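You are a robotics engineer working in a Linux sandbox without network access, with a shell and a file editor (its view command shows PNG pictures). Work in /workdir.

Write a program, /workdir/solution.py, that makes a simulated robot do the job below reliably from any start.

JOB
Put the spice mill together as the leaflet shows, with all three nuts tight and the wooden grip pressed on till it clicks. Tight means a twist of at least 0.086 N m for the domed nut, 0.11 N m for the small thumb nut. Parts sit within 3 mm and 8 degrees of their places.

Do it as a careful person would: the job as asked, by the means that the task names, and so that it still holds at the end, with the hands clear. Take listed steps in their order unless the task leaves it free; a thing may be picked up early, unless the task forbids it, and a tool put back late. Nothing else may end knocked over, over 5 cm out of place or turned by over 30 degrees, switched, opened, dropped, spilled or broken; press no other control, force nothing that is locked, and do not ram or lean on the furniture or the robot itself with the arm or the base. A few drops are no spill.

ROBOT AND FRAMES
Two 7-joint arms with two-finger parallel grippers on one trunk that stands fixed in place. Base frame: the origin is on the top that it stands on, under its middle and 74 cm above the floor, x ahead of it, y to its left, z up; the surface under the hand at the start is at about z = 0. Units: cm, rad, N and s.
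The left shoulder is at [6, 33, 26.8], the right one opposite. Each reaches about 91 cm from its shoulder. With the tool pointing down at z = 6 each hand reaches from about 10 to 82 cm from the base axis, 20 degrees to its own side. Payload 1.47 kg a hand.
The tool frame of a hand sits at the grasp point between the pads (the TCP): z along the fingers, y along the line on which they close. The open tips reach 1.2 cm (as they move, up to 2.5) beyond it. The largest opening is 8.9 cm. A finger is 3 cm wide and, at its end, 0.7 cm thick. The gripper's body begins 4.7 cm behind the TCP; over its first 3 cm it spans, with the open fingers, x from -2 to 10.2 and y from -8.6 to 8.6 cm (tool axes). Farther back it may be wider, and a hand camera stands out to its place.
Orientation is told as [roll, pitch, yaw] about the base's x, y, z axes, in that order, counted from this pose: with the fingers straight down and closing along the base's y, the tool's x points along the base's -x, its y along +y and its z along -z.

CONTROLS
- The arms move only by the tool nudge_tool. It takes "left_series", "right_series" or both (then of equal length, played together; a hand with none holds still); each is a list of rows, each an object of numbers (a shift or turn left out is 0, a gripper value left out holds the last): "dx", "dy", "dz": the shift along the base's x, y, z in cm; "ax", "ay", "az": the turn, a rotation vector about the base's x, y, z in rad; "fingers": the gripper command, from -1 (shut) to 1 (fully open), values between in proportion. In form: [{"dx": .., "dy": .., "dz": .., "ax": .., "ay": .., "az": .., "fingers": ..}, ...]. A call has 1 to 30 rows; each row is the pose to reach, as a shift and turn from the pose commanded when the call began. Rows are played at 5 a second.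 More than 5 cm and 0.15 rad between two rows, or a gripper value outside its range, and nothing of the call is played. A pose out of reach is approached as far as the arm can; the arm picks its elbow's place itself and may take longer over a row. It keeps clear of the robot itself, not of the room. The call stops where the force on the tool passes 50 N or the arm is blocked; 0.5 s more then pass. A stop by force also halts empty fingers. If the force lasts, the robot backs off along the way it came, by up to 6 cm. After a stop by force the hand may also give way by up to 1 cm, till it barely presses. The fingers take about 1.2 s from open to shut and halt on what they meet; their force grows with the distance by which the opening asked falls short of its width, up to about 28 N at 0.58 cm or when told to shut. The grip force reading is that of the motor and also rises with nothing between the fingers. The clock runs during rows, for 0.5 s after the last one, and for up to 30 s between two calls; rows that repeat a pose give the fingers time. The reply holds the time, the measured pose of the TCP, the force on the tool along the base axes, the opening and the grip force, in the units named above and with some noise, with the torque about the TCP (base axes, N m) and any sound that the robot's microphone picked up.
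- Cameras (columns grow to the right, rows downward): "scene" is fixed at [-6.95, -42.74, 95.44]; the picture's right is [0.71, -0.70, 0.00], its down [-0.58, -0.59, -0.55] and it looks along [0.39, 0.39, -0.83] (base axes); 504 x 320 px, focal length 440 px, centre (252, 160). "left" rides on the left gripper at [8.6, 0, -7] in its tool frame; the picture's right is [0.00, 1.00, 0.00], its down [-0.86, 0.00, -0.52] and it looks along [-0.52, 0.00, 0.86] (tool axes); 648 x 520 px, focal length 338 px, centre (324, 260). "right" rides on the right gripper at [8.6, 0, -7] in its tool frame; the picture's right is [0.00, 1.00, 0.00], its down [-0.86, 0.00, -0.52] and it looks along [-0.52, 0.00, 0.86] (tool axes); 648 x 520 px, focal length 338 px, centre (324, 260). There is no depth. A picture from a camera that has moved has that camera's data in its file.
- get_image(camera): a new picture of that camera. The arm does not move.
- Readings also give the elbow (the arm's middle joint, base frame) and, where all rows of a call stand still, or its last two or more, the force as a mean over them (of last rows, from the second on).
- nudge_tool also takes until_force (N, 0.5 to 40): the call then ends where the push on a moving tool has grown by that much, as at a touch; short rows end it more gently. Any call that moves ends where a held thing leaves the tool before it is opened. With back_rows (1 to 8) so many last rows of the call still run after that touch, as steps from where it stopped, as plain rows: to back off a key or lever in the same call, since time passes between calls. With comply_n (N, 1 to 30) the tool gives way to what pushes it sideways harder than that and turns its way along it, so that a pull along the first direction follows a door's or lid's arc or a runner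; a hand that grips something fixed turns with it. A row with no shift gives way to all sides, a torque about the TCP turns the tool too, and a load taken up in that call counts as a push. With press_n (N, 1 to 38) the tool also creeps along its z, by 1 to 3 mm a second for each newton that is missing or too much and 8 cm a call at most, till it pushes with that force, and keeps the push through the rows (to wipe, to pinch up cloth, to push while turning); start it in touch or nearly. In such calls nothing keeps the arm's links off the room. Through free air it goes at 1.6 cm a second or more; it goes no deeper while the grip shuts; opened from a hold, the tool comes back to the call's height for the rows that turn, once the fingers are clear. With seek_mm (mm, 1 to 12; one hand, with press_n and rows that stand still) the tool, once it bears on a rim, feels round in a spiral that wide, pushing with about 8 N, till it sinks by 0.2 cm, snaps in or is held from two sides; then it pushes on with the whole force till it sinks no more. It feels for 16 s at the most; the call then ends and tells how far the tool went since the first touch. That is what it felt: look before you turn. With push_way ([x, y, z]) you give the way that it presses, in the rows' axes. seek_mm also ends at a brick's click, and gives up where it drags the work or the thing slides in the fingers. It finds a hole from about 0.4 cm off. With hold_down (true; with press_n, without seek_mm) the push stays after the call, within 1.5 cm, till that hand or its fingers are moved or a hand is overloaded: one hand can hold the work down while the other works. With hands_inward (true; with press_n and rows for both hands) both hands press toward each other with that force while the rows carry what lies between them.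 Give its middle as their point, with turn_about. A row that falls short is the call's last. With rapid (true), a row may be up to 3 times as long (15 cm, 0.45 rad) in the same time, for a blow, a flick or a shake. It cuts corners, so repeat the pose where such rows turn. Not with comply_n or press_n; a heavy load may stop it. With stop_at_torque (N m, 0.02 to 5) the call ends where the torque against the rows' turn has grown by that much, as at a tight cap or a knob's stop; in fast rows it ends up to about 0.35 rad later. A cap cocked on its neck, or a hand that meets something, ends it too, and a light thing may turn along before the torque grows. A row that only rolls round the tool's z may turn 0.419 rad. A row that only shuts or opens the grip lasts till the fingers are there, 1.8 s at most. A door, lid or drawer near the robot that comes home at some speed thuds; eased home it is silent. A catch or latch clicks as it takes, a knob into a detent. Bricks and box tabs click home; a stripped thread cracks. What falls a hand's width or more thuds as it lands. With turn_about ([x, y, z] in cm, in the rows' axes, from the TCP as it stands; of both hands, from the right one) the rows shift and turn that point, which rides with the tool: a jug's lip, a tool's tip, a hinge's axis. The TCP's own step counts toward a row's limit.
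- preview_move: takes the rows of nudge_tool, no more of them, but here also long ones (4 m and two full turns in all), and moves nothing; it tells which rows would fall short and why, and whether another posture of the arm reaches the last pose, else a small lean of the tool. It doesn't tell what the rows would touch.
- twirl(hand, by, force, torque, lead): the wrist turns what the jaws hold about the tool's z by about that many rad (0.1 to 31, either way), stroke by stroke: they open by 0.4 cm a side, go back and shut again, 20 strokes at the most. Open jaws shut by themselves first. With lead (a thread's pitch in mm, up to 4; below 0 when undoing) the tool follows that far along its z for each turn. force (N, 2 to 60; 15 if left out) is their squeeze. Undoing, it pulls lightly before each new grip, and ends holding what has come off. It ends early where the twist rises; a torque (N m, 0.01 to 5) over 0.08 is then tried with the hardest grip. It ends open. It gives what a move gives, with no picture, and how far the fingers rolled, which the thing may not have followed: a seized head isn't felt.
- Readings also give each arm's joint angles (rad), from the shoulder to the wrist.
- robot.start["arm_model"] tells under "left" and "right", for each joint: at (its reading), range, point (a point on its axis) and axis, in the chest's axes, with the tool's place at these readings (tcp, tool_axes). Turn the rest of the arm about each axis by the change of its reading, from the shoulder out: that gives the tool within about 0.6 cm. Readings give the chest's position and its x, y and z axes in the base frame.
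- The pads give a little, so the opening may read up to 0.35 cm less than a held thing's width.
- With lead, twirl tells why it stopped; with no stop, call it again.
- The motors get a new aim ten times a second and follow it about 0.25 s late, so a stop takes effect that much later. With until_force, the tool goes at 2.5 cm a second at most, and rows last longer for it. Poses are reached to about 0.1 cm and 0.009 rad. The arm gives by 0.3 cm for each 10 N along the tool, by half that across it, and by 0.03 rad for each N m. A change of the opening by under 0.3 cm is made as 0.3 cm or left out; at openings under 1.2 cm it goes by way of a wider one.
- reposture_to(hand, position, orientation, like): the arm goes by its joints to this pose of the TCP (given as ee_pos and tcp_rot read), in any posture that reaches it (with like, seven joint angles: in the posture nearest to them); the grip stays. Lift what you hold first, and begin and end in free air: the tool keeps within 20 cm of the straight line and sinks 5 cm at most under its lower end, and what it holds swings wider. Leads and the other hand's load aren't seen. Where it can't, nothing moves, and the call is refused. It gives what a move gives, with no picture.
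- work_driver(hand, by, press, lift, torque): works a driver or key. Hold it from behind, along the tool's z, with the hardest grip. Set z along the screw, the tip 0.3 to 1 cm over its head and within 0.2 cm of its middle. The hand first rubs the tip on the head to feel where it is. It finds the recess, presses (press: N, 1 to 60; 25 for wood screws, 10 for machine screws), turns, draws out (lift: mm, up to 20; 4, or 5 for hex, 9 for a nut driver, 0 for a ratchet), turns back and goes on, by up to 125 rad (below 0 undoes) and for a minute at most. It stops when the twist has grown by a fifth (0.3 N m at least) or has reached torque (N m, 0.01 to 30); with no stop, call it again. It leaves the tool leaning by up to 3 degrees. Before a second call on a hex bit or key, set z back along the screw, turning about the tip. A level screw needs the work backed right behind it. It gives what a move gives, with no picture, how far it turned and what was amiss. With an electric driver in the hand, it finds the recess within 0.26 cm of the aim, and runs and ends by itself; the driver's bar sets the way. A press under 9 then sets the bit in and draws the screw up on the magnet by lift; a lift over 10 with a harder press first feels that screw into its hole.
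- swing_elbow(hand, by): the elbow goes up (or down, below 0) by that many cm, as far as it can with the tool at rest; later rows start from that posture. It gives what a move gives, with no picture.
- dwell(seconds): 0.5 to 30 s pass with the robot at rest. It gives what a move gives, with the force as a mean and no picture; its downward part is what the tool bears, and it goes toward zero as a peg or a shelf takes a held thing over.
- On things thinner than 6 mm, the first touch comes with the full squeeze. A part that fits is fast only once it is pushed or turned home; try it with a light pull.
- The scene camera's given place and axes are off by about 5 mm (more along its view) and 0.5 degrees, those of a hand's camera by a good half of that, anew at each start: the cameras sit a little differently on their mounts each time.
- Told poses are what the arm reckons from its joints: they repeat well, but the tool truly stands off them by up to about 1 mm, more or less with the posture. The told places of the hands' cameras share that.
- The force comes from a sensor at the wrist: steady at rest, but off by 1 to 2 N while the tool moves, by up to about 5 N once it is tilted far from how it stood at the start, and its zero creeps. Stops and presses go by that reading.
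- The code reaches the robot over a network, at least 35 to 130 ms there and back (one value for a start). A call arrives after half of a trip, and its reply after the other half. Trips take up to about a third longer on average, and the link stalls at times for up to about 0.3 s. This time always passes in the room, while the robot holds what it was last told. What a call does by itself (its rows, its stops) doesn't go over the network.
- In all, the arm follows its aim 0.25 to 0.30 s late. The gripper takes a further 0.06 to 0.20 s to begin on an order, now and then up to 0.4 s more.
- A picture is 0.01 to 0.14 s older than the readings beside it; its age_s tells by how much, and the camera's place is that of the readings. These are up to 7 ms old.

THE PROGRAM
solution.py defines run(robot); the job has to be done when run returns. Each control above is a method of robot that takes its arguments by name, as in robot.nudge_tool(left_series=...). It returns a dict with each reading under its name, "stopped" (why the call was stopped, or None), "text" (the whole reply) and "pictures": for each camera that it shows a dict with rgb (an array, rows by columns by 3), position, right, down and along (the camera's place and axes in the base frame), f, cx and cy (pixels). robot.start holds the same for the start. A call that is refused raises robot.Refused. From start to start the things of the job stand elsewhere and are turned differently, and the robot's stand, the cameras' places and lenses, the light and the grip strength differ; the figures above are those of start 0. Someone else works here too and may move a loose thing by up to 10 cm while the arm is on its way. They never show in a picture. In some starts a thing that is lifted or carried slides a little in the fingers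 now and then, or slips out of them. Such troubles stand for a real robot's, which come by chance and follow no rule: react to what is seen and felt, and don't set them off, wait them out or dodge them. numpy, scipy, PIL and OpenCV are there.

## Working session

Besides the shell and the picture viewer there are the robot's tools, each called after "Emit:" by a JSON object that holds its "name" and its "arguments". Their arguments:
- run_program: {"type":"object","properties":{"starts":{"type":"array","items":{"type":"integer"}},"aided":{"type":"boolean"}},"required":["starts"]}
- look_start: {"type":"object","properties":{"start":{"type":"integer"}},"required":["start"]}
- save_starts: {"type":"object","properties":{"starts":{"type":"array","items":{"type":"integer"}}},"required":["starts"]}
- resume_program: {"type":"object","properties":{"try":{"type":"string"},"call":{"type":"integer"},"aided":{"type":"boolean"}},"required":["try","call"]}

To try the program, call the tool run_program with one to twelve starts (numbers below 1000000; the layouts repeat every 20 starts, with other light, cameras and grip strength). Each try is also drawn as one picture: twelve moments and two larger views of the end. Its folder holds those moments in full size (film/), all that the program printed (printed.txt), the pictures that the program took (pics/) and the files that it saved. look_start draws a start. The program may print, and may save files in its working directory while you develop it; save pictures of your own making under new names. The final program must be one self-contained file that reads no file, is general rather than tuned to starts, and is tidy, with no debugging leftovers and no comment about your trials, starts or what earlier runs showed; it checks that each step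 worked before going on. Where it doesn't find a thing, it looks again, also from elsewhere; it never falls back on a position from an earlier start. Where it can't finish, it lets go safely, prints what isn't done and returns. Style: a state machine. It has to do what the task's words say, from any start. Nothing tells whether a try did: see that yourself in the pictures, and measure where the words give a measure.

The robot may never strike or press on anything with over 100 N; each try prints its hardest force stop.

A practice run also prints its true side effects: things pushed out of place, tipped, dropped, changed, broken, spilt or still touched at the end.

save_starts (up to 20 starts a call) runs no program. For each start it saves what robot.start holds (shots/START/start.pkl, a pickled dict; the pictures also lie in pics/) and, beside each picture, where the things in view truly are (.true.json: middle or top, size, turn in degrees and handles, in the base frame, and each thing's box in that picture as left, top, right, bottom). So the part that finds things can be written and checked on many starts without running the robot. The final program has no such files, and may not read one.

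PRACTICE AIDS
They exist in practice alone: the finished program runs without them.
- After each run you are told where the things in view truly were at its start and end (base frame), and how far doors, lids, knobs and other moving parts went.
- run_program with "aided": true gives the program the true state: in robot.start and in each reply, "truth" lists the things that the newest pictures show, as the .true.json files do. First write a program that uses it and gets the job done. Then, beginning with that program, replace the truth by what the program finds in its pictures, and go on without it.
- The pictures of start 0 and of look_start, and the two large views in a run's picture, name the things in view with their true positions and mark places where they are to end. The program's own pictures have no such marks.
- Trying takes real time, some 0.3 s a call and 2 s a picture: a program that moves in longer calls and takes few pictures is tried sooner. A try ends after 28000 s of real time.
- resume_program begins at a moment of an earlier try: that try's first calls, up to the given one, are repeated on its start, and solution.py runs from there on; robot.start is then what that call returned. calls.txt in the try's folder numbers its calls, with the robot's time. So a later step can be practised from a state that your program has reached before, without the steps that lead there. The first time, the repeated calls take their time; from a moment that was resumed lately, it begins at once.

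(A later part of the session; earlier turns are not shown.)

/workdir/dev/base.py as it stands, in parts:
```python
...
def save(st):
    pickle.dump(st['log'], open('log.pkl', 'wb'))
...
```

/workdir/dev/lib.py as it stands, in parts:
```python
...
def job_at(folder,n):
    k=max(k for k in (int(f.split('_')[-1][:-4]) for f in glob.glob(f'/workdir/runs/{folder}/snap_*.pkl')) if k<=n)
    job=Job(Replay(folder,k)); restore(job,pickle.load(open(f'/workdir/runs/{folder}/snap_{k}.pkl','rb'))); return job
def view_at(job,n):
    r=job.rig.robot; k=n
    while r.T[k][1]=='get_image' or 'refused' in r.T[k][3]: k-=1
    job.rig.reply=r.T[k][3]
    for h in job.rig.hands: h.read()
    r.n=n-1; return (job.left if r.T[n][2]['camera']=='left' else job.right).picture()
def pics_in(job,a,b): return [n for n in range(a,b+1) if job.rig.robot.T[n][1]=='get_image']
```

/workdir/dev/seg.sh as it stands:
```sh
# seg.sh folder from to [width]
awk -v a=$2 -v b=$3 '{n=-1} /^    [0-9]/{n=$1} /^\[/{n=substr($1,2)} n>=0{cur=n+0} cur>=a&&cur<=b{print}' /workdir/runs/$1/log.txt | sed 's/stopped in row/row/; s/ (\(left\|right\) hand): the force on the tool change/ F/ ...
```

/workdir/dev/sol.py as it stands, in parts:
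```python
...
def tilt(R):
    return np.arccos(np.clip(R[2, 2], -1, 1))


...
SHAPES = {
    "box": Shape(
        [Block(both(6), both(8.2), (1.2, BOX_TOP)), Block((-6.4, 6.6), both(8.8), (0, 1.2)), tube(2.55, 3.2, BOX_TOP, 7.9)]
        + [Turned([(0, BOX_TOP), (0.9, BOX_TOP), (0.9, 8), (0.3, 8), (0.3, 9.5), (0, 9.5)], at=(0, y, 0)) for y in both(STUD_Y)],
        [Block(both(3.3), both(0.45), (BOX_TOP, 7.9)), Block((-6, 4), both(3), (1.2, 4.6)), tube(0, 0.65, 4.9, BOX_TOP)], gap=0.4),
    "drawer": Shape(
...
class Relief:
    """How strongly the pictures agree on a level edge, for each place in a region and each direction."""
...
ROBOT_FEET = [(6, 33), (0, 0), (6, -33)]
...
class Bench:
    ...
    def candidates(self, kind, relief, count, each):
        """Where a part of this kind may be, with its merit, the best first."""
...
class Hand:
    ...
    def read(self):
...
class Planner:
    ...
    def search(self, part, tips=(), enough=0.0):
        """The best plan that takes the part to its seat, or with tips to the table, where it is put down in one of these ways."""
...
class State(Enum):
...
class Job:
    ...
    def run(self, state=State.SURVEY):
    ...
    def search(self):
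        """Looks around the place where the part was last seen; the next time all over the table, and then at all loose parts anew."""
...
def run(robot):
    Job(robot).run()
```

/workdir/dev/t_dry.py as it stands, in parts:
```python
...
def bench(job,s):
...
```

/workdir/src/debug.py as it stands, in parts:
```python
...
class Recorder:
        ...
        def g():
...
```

View /workdir/runs/038_start155/film.png

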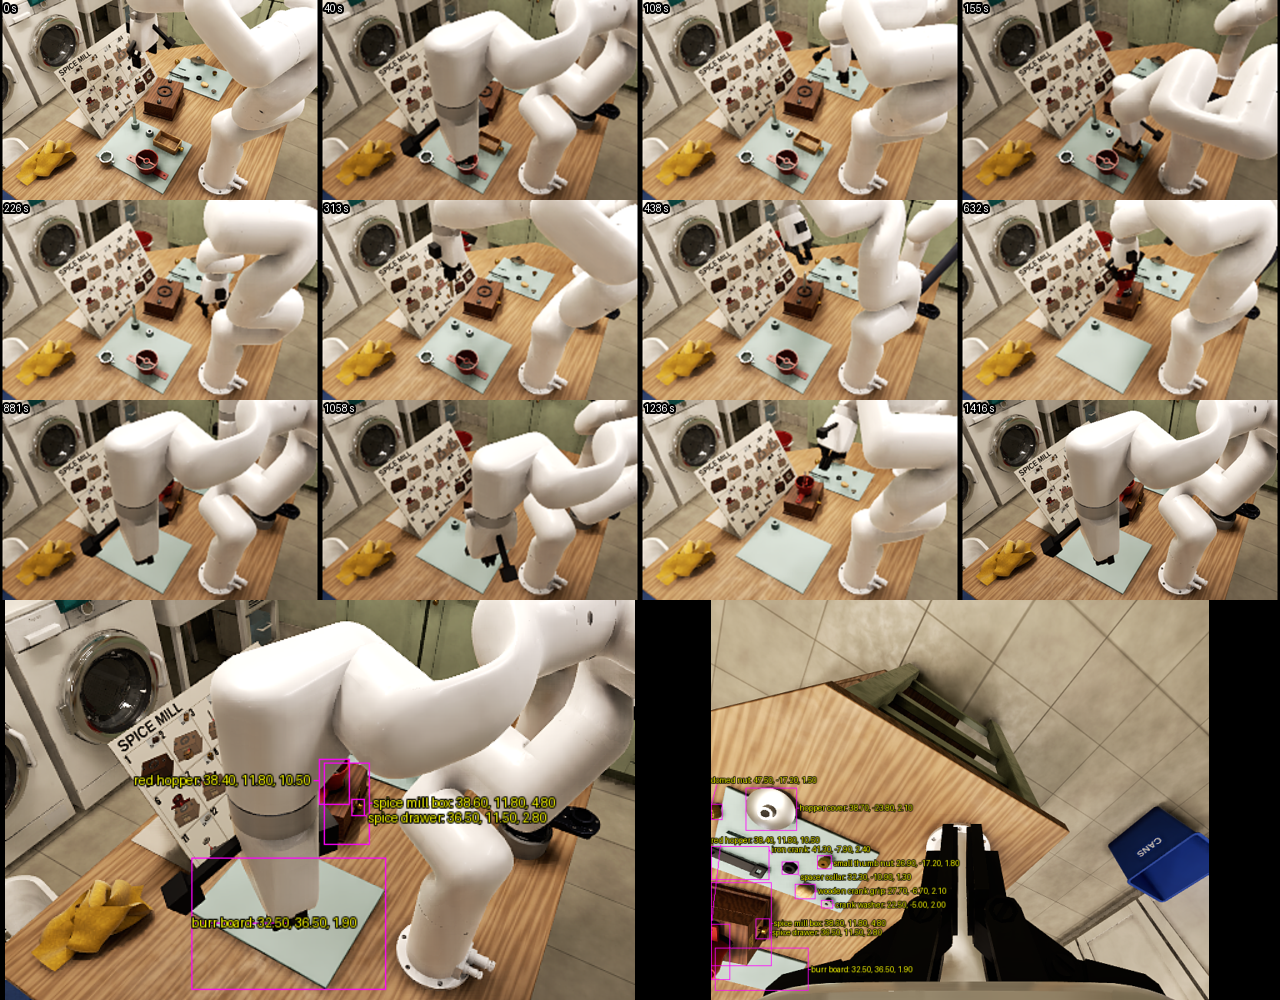

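```bash
cd /workdir && ls runs/038_start155/pics | grep png | awk -F_ '$1>=335 && $1<420' | tr '\n' ' '; python - <<'E'
from PIL import Image
import glob
fs=[f for f in sorted(glob.glob('runs/038_start155/pics/*.png')) if 351<=int(f.split('/')[-1][:3])<=362]
print(fs)
W=Image.new('RGB',(648*3,520*2))
for k,f in enumerate(fs[:6]):
    W.paste(Image.open(f),(648*(k%3),520*(k//3)))
W.save('m1.png')
E
tail -30 runs/038_start155/printed.txt | cut -c1-200
```

```text
345_left.png 346_right.png 349_left.png 350_right.png 357_left.png 358_right.png 370_left.png 371_right.png 380_right.png 382_right.png 385_right.png 394_right.png 396_right.png 399_right.png 401_right.png 403_right.png 405_right.png 410_left.png 412_left.png 414_left.png 416_left.png 419_left.png ['runs/038_start155/pics/357_left.png', 'runs/038_start155/pics/358_right.png']
CARRY: the left hand was stopped: stopped in row 6 (left hand): the held thing left the tool; the commanded pose is now the measured one
CARRY: the drawer slipped out
GRASP: the fingers did not close on the drawer
CARRY: the cone slipped out
SET_DOWN: the right thumb nut slipped out
Not done: right thumb nut, left thumb nut, cover, collar, crank, washer, domed nut, grip.
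```

View /workdir/m1.png

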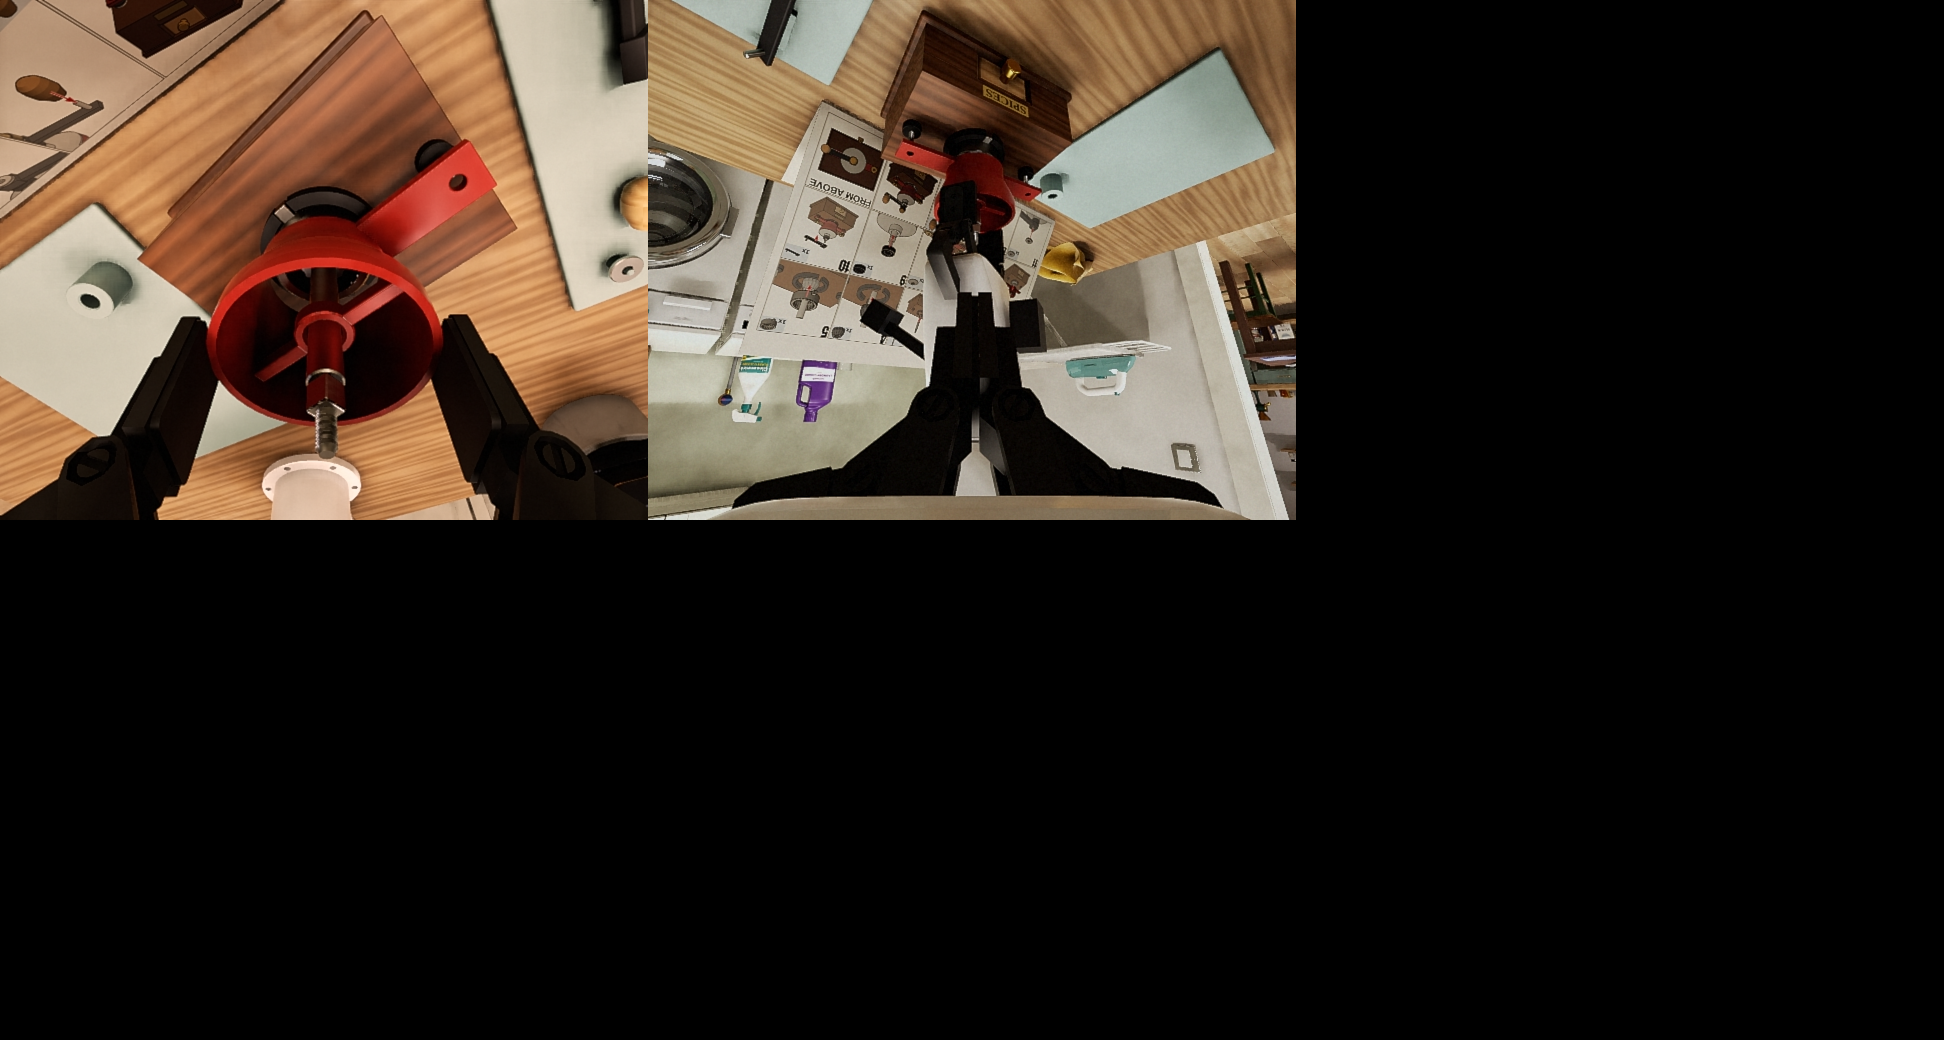

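```bash
cd /workdir && python - <<'E'
from PIL import Image
fs=[f'runs/038_start155/pics/{n}_right.png' for n in (380,394,399,401,403,405)]
W=Image.new('RGB',(648*3,520*2))
for k,f in enumerate(fs[:6]):
    W.paste(Image.open(f),(648*(k%3),520*(k//3)))
W.save('m1.png')
E
cat dev/lib.py
```

```text
import sys,time,pickle,json,glob; sys.path.insert(0,'/workdir/dev')
import build
exec(compile(build.source(),'/workdir/dev/sol.py','exec')); open('/workdir/dev/sol.py','w').write(build.source())
from data import survey as survey_data
from mont import mont
np.set_printoptions(precision=2,suppress=True,linewidth=200)
cv2.setNumThreads(1)
TRUE={'spice mill box':'box','spice drawer':'drawer','mill spindle':'spindle','cone burr':'cone','ring burr':'ring','red hopper':'hopper','hopper cover':'cover','spacer collar':'collar','iron crank':'crank','crank washer':'washer','small thumb nut':'thumb nut','domed nut':'domed nut','wooden crank grip':'grip','spice mill leaflet':'leaflet','burr board':'board','crank board':'board'}
def overlay(view,things,size=360,margin=1.25,dots=True,focus=None):
    if not isinstance(things,list): things=[things]
    uv=view.project(focus if isinstance(focus,np.ndarray) else (focus or things[0]).skin)
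    c=(uv.min(0)+uv.max(0))/2; s=size/((uv.max(0)-uv.min(0)).max()*margin)
    M=np.array([[-s,0,size/2+s*c[0]],[0,-s,size/2+s*c[1]]])
    im=cv2.warpAffine(view.rgb,M,(size,size),flags=cv2.INTER_CUBIC)[:,:,::-1].copy()
    if dots:
        for th in things:
            P,uv,n,l,co=outline(th,view)
            for p,e in zip(uv@M[:,:2].T+M[:,2],co):
                cv2.circle(im,tuple(np.round(p*16).astype(int)),14,(0,255,0) if e else (255,0,255),-1,cv2.LINE_AA,4)
    return im
def loadpic(f):
    p=json.load(open(f[:-4]+'.json')); p['rgb']=cv2.imread(f)[:,:,::-1].copy(); return p
S0=pickle.load(open('/workdir/shots/0/start.pkl','rb'))
CH={s:Chain(S0,s) for s in('left','right')}
def screens(l,side):
    out=[]
    for s in CH:
        R=from_angles(l[s+'_tcp_rot']); p=np.array(l[s+'_ee_pos']); w=l[s+'_grip_width']
        fb=finger_blocks(w); pb=palm_blocks(w); lb=CH[s].link_blocks(np.array(l[s+'_joint angles']))
        if s==side: out+=[Blocks(fb+pb[-4:],R,p,0.05),Blocks(lb[:2])]
        else: out+=[Blocks(fb+pb,R,p),Blocks(lb)]
    return out
def err(tr,kind,th):
    t=min((t for t in tr if TRUE.get(t['name'])==kind),key=lambda t:np.linalg.norm(np.array(t['centre'][:2])-th.middle[:2]))
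    return np.linalg.norm(np.array(t['centre'])-th.middle),t['tilt']
def tape(folder):
    out=[]
    with open(f'/workdir/runs/{folder}/tape.pkl','rb') as f:
        while True:
            try: out.append(pickle.load(f))
            except EOFError: return out
_dbg=open('/workdir/src/debug.py').read(); exec(_dbg[:_dbg.index('class Recorder')].replace('TRUE = ','_T = ')); exec(_dbg[_dbg.index('def compare'):_dbg.index('def instrument')])
class Replay:
    """plays a try's replies back"""
    class Refused(Exception): pass
    def __init__(s,folder,n):
        s.folder=folder; s.T={e[0]:e for e in tape(folder)}; s.n=n; s.start=S0; s.truth=[]
        fs=sorted(glob.glob(f'/workdir/runs/{folder}/pics/*.png'),key=lambda f:int(f.split('/')[-1].split('_')[0])); s.files=dict(zip([k for k in s.T if s.T[k][1]=='get_image'][::-1],fs[::-1]))
    def reply(s,n):
        r=dict(s.T[n][3])
        if s.T[n][1]=='get_image':
            side=s.T[n][2]['camera']; f=s.files[n]; assert side in f
            r['pictures']={side:{**r['pictures'][side],'rgb':cv2.imread(f)[:,:,::-1].copy()}}; s.truth=r.get('truth') or s.truth
        return r
    def __getattr__(s,ctl):
        def call(**a):
            s.n+=1
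            if s.n not in s.T or s.T[s.n][1]!=ctl: raise EOFError(f'diverged at {s.n}')
            if 'refused' in s.T[s.n][3]: raise s.Refused(s.T[s.n][3]['refused'])
            return s.reply(s.n)
        return call
def job_at(folder,n):
    k=max(k for k in (int(f.split('_')[-1][:-4]) for f in glob.glob(f'/workdir/runs/{folder}/snap_*.pkl')) if k<=n)
    job=Job(Replay(folder,k)); restore(job,pickle.load(open(f'/workdir/runs/{folder}/snap_{k}.pkl','rb'))); return job
def view_at(job,n):
    r=job.rig.robot; k=n
    while r.T[k][1]=='get_image' or 'refused' in r.T[k][3]: k-=1
    job.rig.reply=r.T[k][3]
    for h in job.rig.hands: h.read()
    r.n=n-1; return (job.left if r.T[n][2]['camera']=='left' else job.right).picture()
def pics_in(job,a,b): return [n for n in range(a,b+1) if job.rig.robot.T[n][1]=='get_image']
```

View /workdir/m1.png

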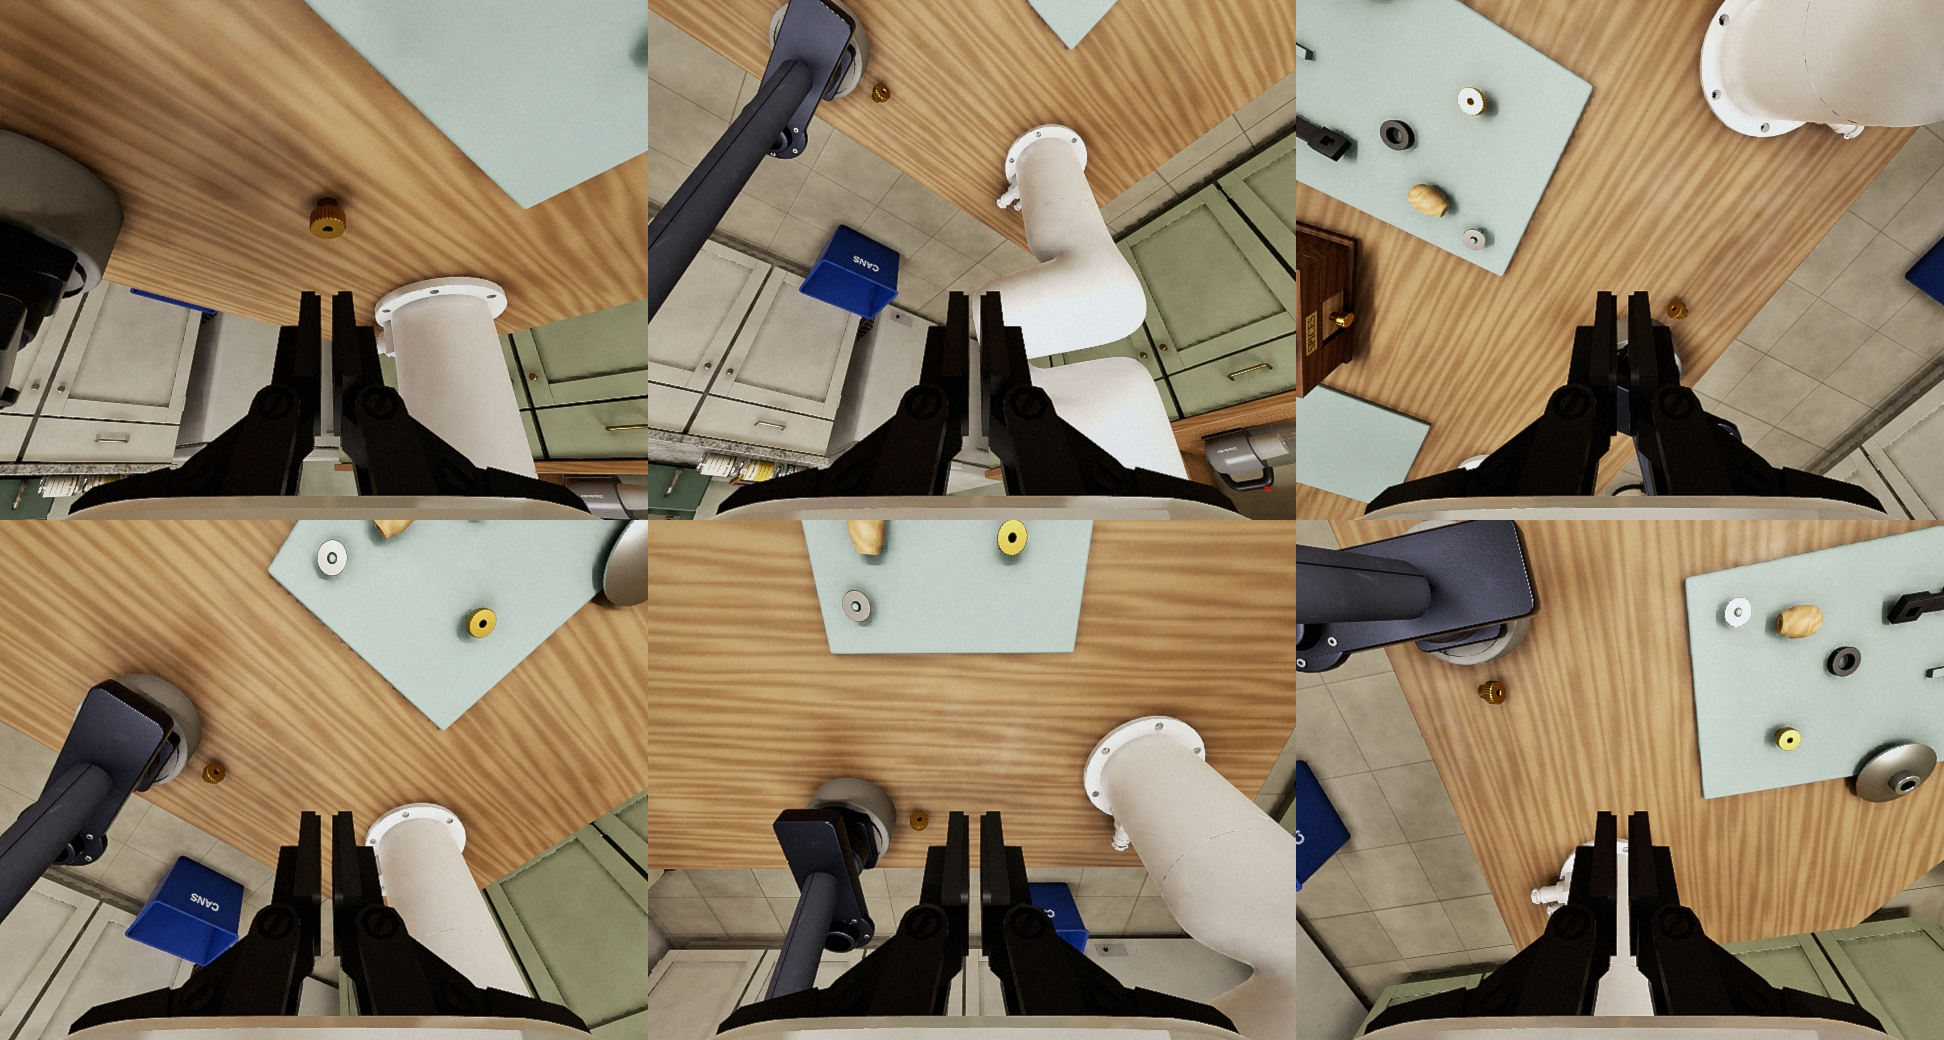

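```bash
cd /workdir && cat src/40_body.py; cat > dev/t_155.py <<'E'
from lib import *
job=job_at('038_start155',354)
views=[view_at(job,n) for n in pics_in(job,354,361)]
b=job.bench; b.things.pop('right thumb nut',None)
import builtins
ROBOT_FEET[:]=[(-99,0)]
rel=Relief(views,np.array([10.5,-14.3])-24,np.array([10.5,-14.3])+24,0.2)
for m,t in b.candidates('thumb nut',rel,21,4)[:12]: print(round(m,2),t.middle,tilt(t.R),t.R[:,2])
E
cd dev && OMP_NUM_THREADS=1 python t_155.py
```

```text
# ---------------------------------------------------------------- the robot's own body

DOWN = np.diag([-1.0, 1.0, -1.0])
CAMERA_AT = np.array([8.62, 0, -7.0])
SIGHT = 0.42  # a hand's camera sees freely past the fingers at this angle to them
WIDEST = 8.9


def tool_axes(yaw, lean=0.0):
    """Fingers down; a positive lean lifts the camera's side of the hand."""
    return about_z(yaw) @ about_y(lean) @ DOWN


def from_angles(angles):
    return about_z(angles[2]) @ about_y(angles[1]) @ turn([angles[0], 0, 0]) @ DOWN


def to_angles(R):
    M = R @ DOWN
    return [np.arctan2(M[2, 1], M[2, 2]), np.arcsin(np.clip(-M[2, 0], -1, 1)), heading(M)]


def camera_pose(target, span, bearing, slant, upright):
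    """The tool's pose for looking at a point from this bearing, with the camera over or under the fingers."""
    R = tool_axes(bearing, SIGHT + slant) if upright else tool_axes(bearing + np.pi, SIGHT - slant)
    return target - R @ (CAMERA_AT + span * np.array([-np.sin(SIGHT), 0, np.cos(SIGHT)])), R


def tip_reach(width):
    """How far the fingertips stand beyond the TCP at this opening."""
    return np.sqrt(30.25 - (width / 2 - 0.9) ** 2) - 2.99


def finger_blocks(width):
    tip, blocks = tip_reach(width), []
    for s in both(1):
        inner = s * width / 2
        blocks += [Block(both(1.5), (inner, inner + s * 0.7), (tip - 4.2, tip)),
                   Block(both(0.8), (inner + s * 0.3, inner + s * 1.35), (tip - 4.2, tip - 0.85)),
                   Block(both(0.9), (inner + s * 0.2, inner + s * 1.9), (tip - 5.2, tip - 3.3))]
    return blocks


def palm_blocks(width):
    tip = tip_reach(width)
    blocks = [Block((-2.1, 2.4), both(5.3), (-9, -4.7)), Block(both(4.4), both(4.6), (-20, -9)),
              Block((-6, -3), both(1.8), (-12, -8)), Block((2, 9.5), both(2.2), (-13.5, -8)),
              Block((7, 10.5), both(2.4), (-10.5, -6.3))]
    for s in both(1):
        blocks += [Block(both(0.8), (0, s * 4.3), (-2.2, 0), at=(0, s * (width / 2 + 1.7), tip - 4.2), R=turn([-s * 0.6, 0, 0])),
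                   Block(both(0.8), (0, s * min(width / 2 + 5.3, 8.7)), (-9, tip - 6.6))]
    return blocks


@lru_cache(None)
def finger_dots(width):
    return np.vstack([block.lines(0.45)[:, :3] for block in finger_blocks(width)])


@lru_cache(None)
def palm_dots(width):
    return np.vstack([block.lines(1.2)[:, :3] for block in palm_blocks(width)] + [palm_blocks(width)[0].skin(1.2)])


def link_block(a, b, radius):
    return Block(both(radius), both(radius), (-radius / 2, np.linalg.norm(b - a) + radius / 2), at=a, R=swing(UP, unit(b - a)))


class Blocks:
    """Many blocks at once, placed by R and t."""

    def __init__(self, blocks, R=np.eye(3), t=np.zeros(3), margin=0.0):
        self.R = R @ np.array([b.R for b in blocks])
        self.at = np.array([b.at for b in blocks]) @ R.T + t
        self.lo, self.hi = np.array([b.lo for b in blocks]) - margin, np.array([b.hi for b in blocks]) + margin

    def own(self, P):
        return (P[None] - self.at[:, None]) @ self.R

    def distance(self, P):
        Q = self.own(P)
        return np.linalg.norm(np.maximum(np.maximum(self.lo[:, None] - Q, Q - self.hi[:, None]), 0), axis=2).min(0)

    def hides(self, P, eye):
        Q = self.own(P)
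        enter, leave = crossing(Q, self.own(eye[None]) - Q, self.lo[:, None], self.hi[:, None])
        return (np.maximum(enter, 0) < np.minimum(leave, 1)).any(0)


TRUNK = Block((-8, 6.5), both(5), (0, 90))


class Chain:
    """An arm's joints."""

    def __init__(self, start, side):
        model, chest = start["arm_model"][side], np.array(start["chest position"])
        self.rest, self.limits = np.array(model["at"]), np.array(model["range"])
        self.points, self.axes = np.array(model["point"]) + chest, unit(model["axis"])
        self.tcp, self.tool = np.array(model["tcp"]) + chest, np.array(model["tool_axes"]).T
        self.sense = np.sign(self.axes[0, 2])
        self.cross = np.cross(np.eye(3), self.axes[:, None])
        self.cross2 = self.cross @ self.cross

    def forward(self, q):
        """The tool's place and axes, and each joint's place and axis."""
        angle = (q - self.rest)[:, None, None]
        steps = np.eye(3) + np.sin(angle) * self.cross + (1 - np.cos(angle)) * self.cross2
        R, t, points, axes = np.eye(3), np.zeros(3), np.empty((7, 3)), np.empty((7, 3))
        for i in range(7):
            points[i], axes[i] = R @ self.points[i] + t, R @ self.axes[i]
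            R = R @ steps[i]
            t = points[i] - R @ self.points[i]
        return R @ self.tcp + t, R @ self.tool, points, axes

    def inverse(self, p, R, q, margin=0.08):
        lo, hi = self.limits[:, 0] + margin, self.limits[:, 1] - margin
        for _ in range(40):
            tcp, tool, points, axes = self.forward(q)
            error = np.r_[(p - tcp) / 30, turn_vector(R @ tool.T)]
            if np.abs(error).max() < 2e-3:
                return q
            J = np.r_[np.cross(axes, tcp - points).T / 30, axes.T]
            for _ in range(2):
                step = J.T @ np.linalg.solve(J @ J.T + 1e-4 * np.eye(6), error)
                blocked = ((q <= lo) & (step < 0)) | ((q >= hi) & (step > 0))
                if not blocked.any():
                    break
                J[:, blocked] = 0
            q = np.clip(q + step * min(1, 0.5 / (np.abs(step).max() + 1e-9)), lo, hi)
        return None

    def postures(self, p, R):
        """Joint angles for a pose, with the elbow high and with it to either side."""
        wrist = p - 22 * R[:, 2] - self.points[0]
        for sway in (0, -0.6, 0.6):
            q = np.array([self.sense * np.arctan2(wrist[1], wrist[0]) - 0.8 * sway, -0.4, sway, 2.3, 0, 1.0, 0])
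            _, tool, _, axes = self.forward(q)
            q[6] = np.clip(turn_vector(swing(R[:, 2], tool[:, 2]) @ R @ tool.T) @ axes[6], -2.9, 2.9)
            q = self.inverse(p, R, q)
            if q is not None and q[1] > -1.4 and abs(q[2]) < 1.4 and abs(q[4]) < 1.7 and q[5] > 0.3:
                yield q

    @staticmethod
    def strain(q):
        limits = 2 * max(0, abs(q[6]) - 2.55) + max(0, 0.5 - q[5]) + 2 * max(0, q[3] - 2.7) + max(0, 1.6 - q[3])
        return (0.3 + 4 * max(0, q[3] - 2.9)) * abs(q[2]) + 0.15 * abs(q[4]) + limits

    def link_blocks(self, q):
        """The column, the upper arm, the forearm and the wrist."""
        tcp, tool, points, _ = self.forward(q)
        return [link_block(points[0] * [1, 1, 0], points[0], 4.5), link_block(points[1], points[3], 6.5),
                link_block(points[3], points[4], 6), link_block(points[4], tcp - 19 * tool[:, 2], 5)]


0.91 [-0.28 -7.61  1.74] 2.3821661334400135 [-0.68 -0.08 -0.73]
0.82 [-0.84 -7.73  0.79] 0.379196028836875 [0.35 0.13 0.93]
0.81 [-0.51 -7.67  1.  ] 7.312204925051672e-07 [-0. -0.  1.]
0.81 [-1.05 -7.67  0.85] 0.6122225326916197 [0.57 0.02 0.82]
0.77 [-1.02 -7.56  0.73] 0.5498003699940589 [ 0.5  -0.14  0.85]
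0.77 [-0.87 -7.63  0.69] 0.3121115209444576 [ 0.31 -0.03  0.95]
0.67 [-0.35 -7.55  0.79] 0.35554205100428393 [ 0.26 -0.23  0.94]
0.63 [-0.22 -7.75  1.39] 0.34818152413805087 [0.3  0.16 0.94]
0.54 [-0.01 -7.71  1.  ] 5.820997054763104e-07 [0. 0. 1.]
0.39 [-0.12 -7.63  0.71] 0.41881797817346866 [-0.4  -0.09  0.91]
0.17 [ 31.34 -10.78   2.24] 0.3284613350044954 [ 0.3  -0.12  0.95]
0.09 [-2.64 -2.98  1.38] 1.5372766855044646 [-0.1  -0.99  0.03]
```

```bash
cd /workdir && cat > dev/slips.py <<'E'
import glob,re,sys
for f in sorted(glob.glob('/workdir/runs/*/log.txt')):
    L=open(f).read().split('\n')
    for i,l in enumerate(L):
        m=re.search(r'TROUBLE the (.*) slipped out cpu \S+ .* at \[(.*?)\] tilt (\d+)',l)
        if m:
            st=[x for x in L[:i] if x.startswith('[')][-1].split('] ')[1].split()[0]
            nxt=next((x for x in L[i:] if '=> CHOOSE' in x),'never')
            n=re.search(r'at \[(.*?)\] tilt (\d+)',nxt)
            a=[float(x) for x in m.group(2).split()]
            if n:
                b=[float(x) for x in n.group(1).split()]; d=((a[0]-b[0])**2+(a[1]-b[1])**2)**.5
                print(f.split('/')[-2][:12].ljust(12),m.group(1)[:9].ljust(9),st[:5],f'from {a[0]:.0f},{a[1]:.0f},{a[2]:.0f} d {d:.0f} z {b[2]:.0f} tilt {n.group(2)}')
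            else: print(f.split('/')[-2][:12].ljust(12),m.group(1)[:9].ljust(9),st[:5],f'from {a[0]:.0f},{a[1]:.0f},{a[2]:.0f} never')
E
python dev/slips.py | sort -k2,2 -s | cut -c1-70 | tail -120
```

```text
021_start6   drawer    CARRY from 25,31,14 d 1 z 2 tilt 0
024_start9   left thum CARRY from 33,-44,18 d 10 z 1 tilt 180
024_start9   left thum SET_D from 21,1,14 d 5 z 1 tilt 180
024_start9   left thum SET_D from 27,-3,17 d 9 z 1 tilt 180
029_start54  collar    GRASP from 34,-11,4 d 1 z 1 tilt 0
031_start47  cone      CARRY from 41,27,15 d 0 z 2 tilt 0
031_start47  cone      GRASP from 41,26,4 d 0 z 2 tilt 0
031_start57  crank     CARRY from 37,-5,26 d 11 z 2 tilt 0
028_start20  grip      CARRY from 39,-5,26 d 17 z 2 tilt 113
028_start20  grip      CARRY from 30,-6,24 never
031_start58  grip      CARRY from 38,-35,26 d 4 z 2 tilt 90
031_start45  left thum GRASP from 9,-23,4 d 1 z 1 tilt 68
028_start20  right thu SET_D from 26,-30,16 d 0 z 2 tilt 0
028_start37  ring      CARRY from 39,0,23 d 14 z 2 tilt 14
028_start38  spindle   CARRY from 38,-17,23 d 20 z 1 tilt 91
029_start54  spindle   LINE_ from 36,3,15 d 15 z 2 tilt 0
032_start107 collar    CARRY from 47,-32,14 d 1 z 0 tilt 0
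032_start107 collar    CARRY from 47,-16,21 d 13 z 0 tilt 0
033_start134 collar    CARRY from 34,-11,14 d 0 z 1 tilt 31
038_start158 collar    CARRY from 47,-53,10 d 1 z 1 tilt 32
033_start134 cone      GRASP from 36,18,5 d 0 z 2 tilt 0
034_start140 cone      CARRY from 43,16,21 d 13 z 2 tilt 24
038_start155 cone      CARRY from 35,30,20 d 0 z 2 tilt 0
033_start121 cover     CARRY from 35,-14,19 d 0 z 2 tilt 0
038_start152 cover     GRASP from 28,-27,6 d 0 z 2 tilt 0
033_start137 crank     CARRY from 41,-13,19 d 0 z 2 tilt 0
038_start157 crank     LINE_ from 37,-3,20 d 9 z 1 tilt 90
033_start127 domed nut CARRY from 34,-7,23 d 12 z 1 tilt 122
038_start155 drawer    CARRY from 26,9,13 d 21 z 2 tilt 0
038_start156 drawer    SET_D from 17,4,17 d 0 z 2 tilt 0
034_start140 grip      SET_D from 42,-24,20 d 8 z 2 tilt 91
034_start146 grip      CARRY from 42,-2,18 d 7 z 1 tilt 74
038_start158 hopper    CARRY from 28,12,14 d 0 z 3 tilt 0
033_start138 left thum GRASP from 8,-54,5 d 4 z 1 tilt 180
034_start140 left thum CARRY from 26,-30,14 d 7 z 1 tilt 69
038_start157 left thum GRASP from 21,-4,5 d 0 z 1 tilt 0
038_start158 left thum CARRY from 8,-54,18 d 1 z 1 tilt 68
038_start158 left thum SET_D from 30,-39,28 d 1 z 2 tilt 68
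032_start106 right thu GRASP from 31,-31,3 d 1 z 1 tilt 68
032_start107 right thu CARRY from 19,-7,31 d 0 z 1 tilt 0
032_start108 right thu CARRY from 19,-4,19 d 9 z 1 tilt 67
033_start127 right thu GRASP from 12,-23,5 d 0 z 1 tilt 180
033_start127 right thu SET_D from 19,-7,14 d 6 z 1 tilt 64
033_start127 right thu GRASP from 28,22,5 d 0 z 2 tilt 0
034_start140 right thu SET_D from 23,-7,6 d 0 z 1 tilt 0
038_start155 right thu SET_D from 10,-14,32 never
033_start131 ring      CARRY from 36,34,25 d 0 z 2 tilt 0
033_start134 ring      GRASP from 42,33,2 d 0 z 2 tilt 0
038_start166 ring      CARRY from 43,43,20 d 0 z 2 tilt 0
```

```bash
cd /workdir && bash dev/seg.sh 038_start157 527 575 200
```

```text
527 l 3  p 20.05,55.04,31.92 r -0.00,0.00,-2.15 w 0.00 F 0.4,0.2,-0.5 Tz -0.020
  => NEXT_PART cpu 0.4 collar at [38.92  0.41 15.52] tilt 0 yaw -143
[527 1037s] NEXT_PART collar
  => FIND cpu 0.0
[527 1037s] FIND crank
528 r 4  p 39.61,0.96,28.01 r 0.00,-0.39,-2.49 w 5.35 F 0.1,0.4,-0.3 Tz -0.030
529 r reposture_to  p 44.82,-9.42,28.00 r 0.00,-0.28,-2.45 w 5.35 F 0.2,0.5,0.3 Tz -0.040
530 r 7  p 44.94,-9.55,15.72 r -0.00,-0.28,-2.44 w 5.35 F 0.1,-0.1,0.0 Tz -0.060
531 r 2  p 44.94,-9.55,15.73 r -0.00,-0.27,-2.44 w 0.60 F 0.1,0.0,0.0 Tz -0.050
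533 r reposture_to  p 43.39,-17.97,15.74 r -0.00,-0.28,2.10 w 0.60 F -0.1,0.5,-0.4 Tz -0.040
  => CHOOSE cpu 2.6 crank at [ 41.03 -13.05   2.17] tilt 0 yaw 7
[534 1047s] CHOOSE crank
  => GRASP cpu 1.9 right seat True cost 1.1 x 0.0 lean 0.00 aside 0 depth 0.15 open 4.0 drop 0.00
[534 1047s] GRASP crank
535 r reposture_to  p 36.84,-13.56,9.39 r -0.01,0.00,1.71 w 0.60 F 0.1,0.6,0.1 Tz -0.040
536 r 2  p 36.84,-13.57,9.39 r -0.01,0.00,1.71 w 4.00 F 0.2,0.5,0.1 Tz -0.040
538 r 3 uf=20 p 36.76,-13.62,9.39 r -0.01,0.01,1.70 w 4.00 F 0.1,0.6,0.0 Tz -0.040
539 r 22 uf=4 p 36.84,-13.61,4.08 r -0.01,0.01,1.70 w 4.00 F 0.0,0.9,0.1 Tz -0.040
540 r 2  p 36.83,-13.61,4.08 r -0.01,0.01,1.70 w 2.21 F -0.3,0.8,0.1 Tz -0.030
541 r 11 uf=12 p 36.80,-13.62,7.59 r -0.01,0.01,1.70 w 2.16 F 0.0,0.3,-1.2 Tz -0.050
  => CARRY cpu 0.1 crank at [ 40.99 -13.1    5.68] tilt 1 yaw 7
[541 1066s] CARRY crank
542 r 11  p 36.78,-13.58,28.01 r -0.01,0.01,1.70 w 2.16 F 0.7,0.9,-1.2 Tz -0.050
543 r reposture_to  p 38.92,0.44,27.96 r 0.00,0.00,0.13 w 2.16 F 0.0,0.5,-1.0 Tz -0.040
544 r 4  p 38.97,0.35,24.99 r 0.00,0.00,0.12 w 2.16 F 0.3,0.5,-1.1 Tz -0.050
545 l 2  p 20.04,55.05,31.94 r -0.00,0.00,-2.15 w 0.00 F 0.5,0.3,-0.4 Tz -0.030
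546 l reposture_to  p 46.50,10.95,28.51 r 0.00,-0.83,-2.10 w 0.00 F 0.4,0.1,-0.2 Tz -0.080
  => LINE_UP cpu 1.4 crank at [39.54 -3.77 22.94] tilt 0 yaw -83
[548 1080s] LINE_UP crank
549 r 7 uf=20 p 38.79,0.44,25.03 r -0.00,0.00,-0.35 w 2.16 F 0.0,0.6,-1.4 Tz -0.040
550 r 8 uf=3 p 38.80,0.47,21.98 r -0.00,0.00,-0.35 w 2.16 F 0.7,0.5,-0.7 Tz -0.050
553 r 3 uf=20 p 38.87,0.38,22.06 r -0.00,0.00,-0.44 w 2.16 F 0.1,1.0,-0.8 Tz -0.040
556 r 3 uf=20 p 38.89,0.41,22.01 r 0.00,-0.00,-0.53 w 0.00 F -0.4,0.5,-0.3 Tz -0.040 STOP row 2 (right hand): the held thing left the tool;
  => TROUBLE the crank slipped out cpu 1.3 crank at [36.78 -3.14 20.  ] tilt 0 yaw -121
[556 1089s] RECOVER crank
557 r 2  p 38.89,0.40,21.99 r 0.00,-0.00,-0.53 w 0.79 F -0.5,0.7,0.1 Tz -0.040
558 r 11 uf=8 p 38.84,0.38,27.04 r 0.00,-0.00,-0.53 w 0.79 F 0.1,0.7,-0.3 Tz -0.050
  => FIND cpu 0.0 crank at [36.78 -3.14 20.  ] tilt 0 yaw -121
[558 1093s] FIND crank
559 l reposture_to  p 20.05,55.03,31.97 r 0.00,0.00,-2.15 w 0.00 F 0.5,0.0,-0.4 Tz -0.030
560 r reposture_to  p 31.74,-4.77,33.50 r 0.00,-0.28,0.35 w 0.79 F 0.0,0.6,-0.1 Tz -0.070
562 r reposture_to  p 39.78,-7.65,33.51 r 0.01,-0.28,2.09 w 0.79 F -0.1,0.2,0.0 Tz -0.050
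  => SEARCH cpu 2.1 crank: unknown
[563 1103s] SEARCH crank
564 r reposture_to  p 38.99,-3.88,25.97 r -0.00,0.12,2.80 w 0.79 F -0.1,0.2,-0.1 Tz -0.050
566 r reposture_to  p 40.90,3.95,29.94 r -0.00,-0.03,-2.10 w 0.79 F 0.0,0.6,0.0 Tz -0.050
568 r reposture_to  p 38.94,-2.37,25.97 r -0.00,0.12,-2.80 w 0.79 F 0.0,0.5,-0.1 Tz -0.050
570 r reposture_to  p 39.79,-8.28,25.41 r 0.00,-0.03,2.09 w 0.79 F 0.1,0.6,0.0 Tz -0.050
  => FIND cpu 6.8 crank at [28.69 -5.2   2.39] tilt 44 yaw 54
[571 1114s] FIND crank
572 r reposture_to  p 30.18,-8.15,17.06 r -0.01,-0.07,2.09 w 0.79 F 0.0,0.8,-0.3 Tz -0.040
574 r reposture_to  p 26.48,-6.79,17.08 r 0.00,-0.08,0.35 w 0.79 F 0.1,0.8,0.0 Tz -0.050
```

```bash
cd /workdir && cat > dev/heights.py <<'E'
import glob,re,sys,collections
H=collections.defaultdict(list)
for f in sorted(sum((glob.glob(f'/workdir/runs/{b}_*/log.txt') for b in sys.argv[1:]),[])):
    L=open(f).read().split('\n'); cur=None
    for l in L:
        m=re.match(r'\[(\d+) \d+s\] (\w+) (.*)',l)
        if m:
            if cur and cur[3]: H[cur[0],cur[1]].append((max(z for _,_,z in cur[3]),cur[3][0][:2],f.split('/')[-2],cur[4]))
            cur=[m.group(2),m.group(3).replace('left ','').replace('right ',''),None,[],m.group(1)] if m.group(2) in('SET_DOWN','CARRY') else None
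        m=re.match(r'\s+\d+ ([lr]) .* p (\S+?),(\S+?),(\S+) .* w (\S+)',l)
        if m and cur:
            p=[float(x) for x in m.groups()[1:4]]
            if abs(p[1])>54 and abs(p[0]-20)<.5: continue
            if cur[2] is None and float(m.group(5))>0.7 and 'repos' not in l or cur[2] is None and 'repos' in l and float(m.group(5))>0.7: cur[2]=m.group(1)
            if cur[2]==m.group(1): cur[3].append(p)
for k,v in sorted(H.items()):
    print(k,sorted(collections.Counter(round(z) for z,*_ in v).items()))
for k,v in sorted(H.items()):
    for z,p,f,n in v:
        if z>33 or k[0]=='SET_DOWN' and z>23: print(k,z,p,f,n)
E
python dev/heights.py 034 038 | cut -c1-220
```

```text
('CARRY', 'collar') [(24, 15), (25, 7)]
('CARRY', 'cone') [(23, 1), (24, 1), (25, 19), (28, 4)]
('CARRY', 'cover') [(26, 22)]
('CARRY', 'crank') [(24, 11), (25, 9), (28, 3)]
('CARRY', 'domed nut') [(24, 15), (25, 4), (28, 3), (34, 2)]
('CARRY', 'drawer') [(16, 23), (22, 1), (34, 1)]
('CARRY', 'grip') [(25, 5), (28, 11), (34, 6)]
('CARRY', 'hopper') [(17, 1), (28, 25), (34, 1)]
('CARRY', 'ring') [(23, 1), (25, 14), (26, 1), (28, 10)]
('CARRY', 'spindle') [(22, 3), (28, 21)]
('CARRY', 'thumb nut') [(24, 34), (26, 2), (28, 6), (34, 2)]
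('CARRY', 'washer') [(24, 21)]
('SET_DOWN', 'cone') [(16, 1)]
('SET_DOWN', 'crank') [(9, 1), (22, 1)]
('SET_DOWN', 'domed nut') [(9, 1), (16, 2), (22, 3), (28, 5), (34, 2)]
('SET_DOWN', 'drawer') [(16, 3), (22, 1), (34, 2)]
('SET_DOWN', 'grip') [(9, 2), (22, 4)]
('SET_DOWN', 'hopper') [(11, 3), (28, 3)]
('SET_DOWN', 'thumb nut') [(8, 1), (9, 5), (16, 13), (22, 8), (28, 2), (30, 1), (34, 12)]
('CARRY', 'domed nut') 34.03 [17.1, -4.07] 034_start148 678
('CARRY', 'domed nut') 34.02 [17.04, -4.0] 034_start150 722
('CARRY', 'drawer') 34.03 [16.41, 6.74] 034_start151 77
('CARRY', 'grip') 34.05 [51.58, -15.82] 034_start142 774
('CARRY', 'grip') 34.02 [26.96, -13.0] 034_start151 866
('CARRY', 'grip') 34.0 [21.9, -12.48] 038_start159 773
('CARRY', 'grip') 33.99 [21.58, -4.58] 038_start160 759
('CARRY', 'grip') 34.03 [44.53, -18.03] 038_start161 750
('CARRY', 'grip') 34.02 [51.54, -15.79] 038_start162 693
('CARRY', 'hopper') 34.07 [18.1, 4.76] 034_start151 281
('CARRY', 'thumb nut') 34.01 [16.89, -1.94] 034_start144 298
('CARRY', 'thumb nut') 33.98 [16.97, -4.15] 038_start153 305
('SET_DOWN', 'domed nut') 28.04 [47.24, -16.15] 034_start140 716
('SET_DOWN', 'domed nut') 28.02 [36.77, -0.57] 034_start143 628
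('SET_DOWN', 'domed nut') 34.05 [17.53, -20.6] 034_start148 641
('SET_DOWN', 'domed nut') 28.03 [43.26, -31.04] 034_start149 651
('SET_DOWN', 'domed nut') 34.05 [43.3, -28.04] 034_start150 685
('SET_DOWN', 'domed nut') 28.03 [41.82, -51.33] 038_start158 752
('SET_DOWN', 'domed nut') 28.05 [47.3, -16.19] 038_start160 620
('SET_DOWN', 'drawer') 34.07 [32.97, 20.04] 034_start147 44
('SET_DOWN', 'drawer') 34.01 [18.69, 25.8] 038_start156 41
('SET_DOWN', 'hopper') 28.05 [38.1, 13.7] 034_start146 398
('SET_DOWN', 'hopper') 28.02 [23.4, 37.02] 034_start151 258
('SET_DOWN', 'hopper') 28.04 [23.37, 37.12] 038_start152 285
('SET_DOWN', 'thumb nut') 34.03 [17.23, -34.27] 034_start145 341
('SET_DOWN', 'thumb nut') 34.04 [9.64, -21.89] 034_start145 484
('SET_DOWN', 'thumb nut') 34.0 [19.48, -13.9] 034_start146 468
('SET_DOWN', 'thumb nut') 34.0 [13.84, -12.31] 034_start147 332
('SET_DOWN', 'thumb nut') 34.08 [16.76, -21.63] 034_start150 280
('SET_DOWN', 'thumb nut') 34.09 [19.5, 6.74] 034_start150 287
('SET_DOWN', 'thumb nut') 34.05 [18.04, -20.27] 034_start151 326
('SET_DOWN', 'thumb nut') 34.05 [1.03, -20.5] 034_start151 439
('SET_DOWN', 'thumb nut') 34.03 [16.02, -26.69] 038_start152 459
('SET_DOWN', 'thumb nut') 34.02 [25.2, -37.66] 038_start153 270
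('SET_DOWN', 'thumb nut') 28.05 [15.52, -22.35] 038_start154 364
('SET_DOWN', 'thumb nut') 30.38 [9.22, -52.99] 038_start158 440
('SET_DOWN', 'thumb nut') 28.07 [31.6, -39.52] 038_start158 458
('SET_DOWN', 'thumb nut') 34.04 [12.72, -15.92] 038_start159 301
('SET_DOWN', 'thumb nut') 34.03 [19.45, -13.92] 038_start166 281
```

```bash
cd /workdir && cat > dev/t_routes.py <<'E'
"""replays tries and pickles the hand's state at each loaded travel"""
from lib import *
import os,io,contextlib
out=[]
for folder,n in [a.split(':') for a in sys.argv[1:]]:
    job=job_at(folder,int(n)); job.rig.calls=job.rig.robot.n
    orig=Hand.travel
    class Got(Exception): pass
    def travel(self,p,R,q):
        if self.load and job.rig.robot.n>=int(n)-1: 
            raise Got(self,p,R,q)
        return orig(self,p,R,q)
    Hand.travel=travel
    try:
        with contextlib.redirect_stdout(io.StringIO()): job.run(State.NEXT_PART)
    except Got as g:
        h,p,R,q=g.args
        out.append(dict(folder=folder,n=int(n),side=h.side,p=p,R=R,q=q,reply=job.rig.reply,things={k:(k2,t.R,t.t) for k,t in job.things.items() for k2,s in SHAPES.items() if s is t.shape},boards=[(b.R,b.t) for b in job.bench.boards],load=(h.load.name,h.load.width,h.load.thing.R,h.load.thing.t)))
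        print(folder,n,'ok')
    except EOFError as e: print(folder,n,e)
    Hand.travel=orig
old=pickle.load(open('routes.pkl','rb')) if os.path.exists('routes.pkl') else []
pickle.dump(old+out,open('routes.pkl','wb'))
E
cd dev && export OMP_NUM_THREADS=1 OPENBLAS_NUM_THREADS=1; rm -f routes.pkl; time python t_routes.py 038_start155:346 038_start152:459 038_start153:270 038_start153:305 038_start159:301 038_start166:281 038_start156:41 038_start154:364 038_start158:752 038_start160:620 038_start152:285 038_start159:773 038_start160:759 038_start161:750 038_start162:693 038_start158:458 2>&1 | tail -20
```

```text
038_start155 346 ok
038_start152 459 ok
038_start153 270 ok
038_start153 305 ok
038_start159 301 ok
038_start166 281 ok
038_start156 41 ok
038_start154 364 ok
038_start158 752 ok
038_start160 620 ok
038_start152 285 ok
038_start159 773 ok
038_start160 759 ok
038_start161 750 diverged at 746
038_start162 693 ok
038_start158 458 ok
real	2m0.667s
user	1m59.735s
sys	0m0.220s
```

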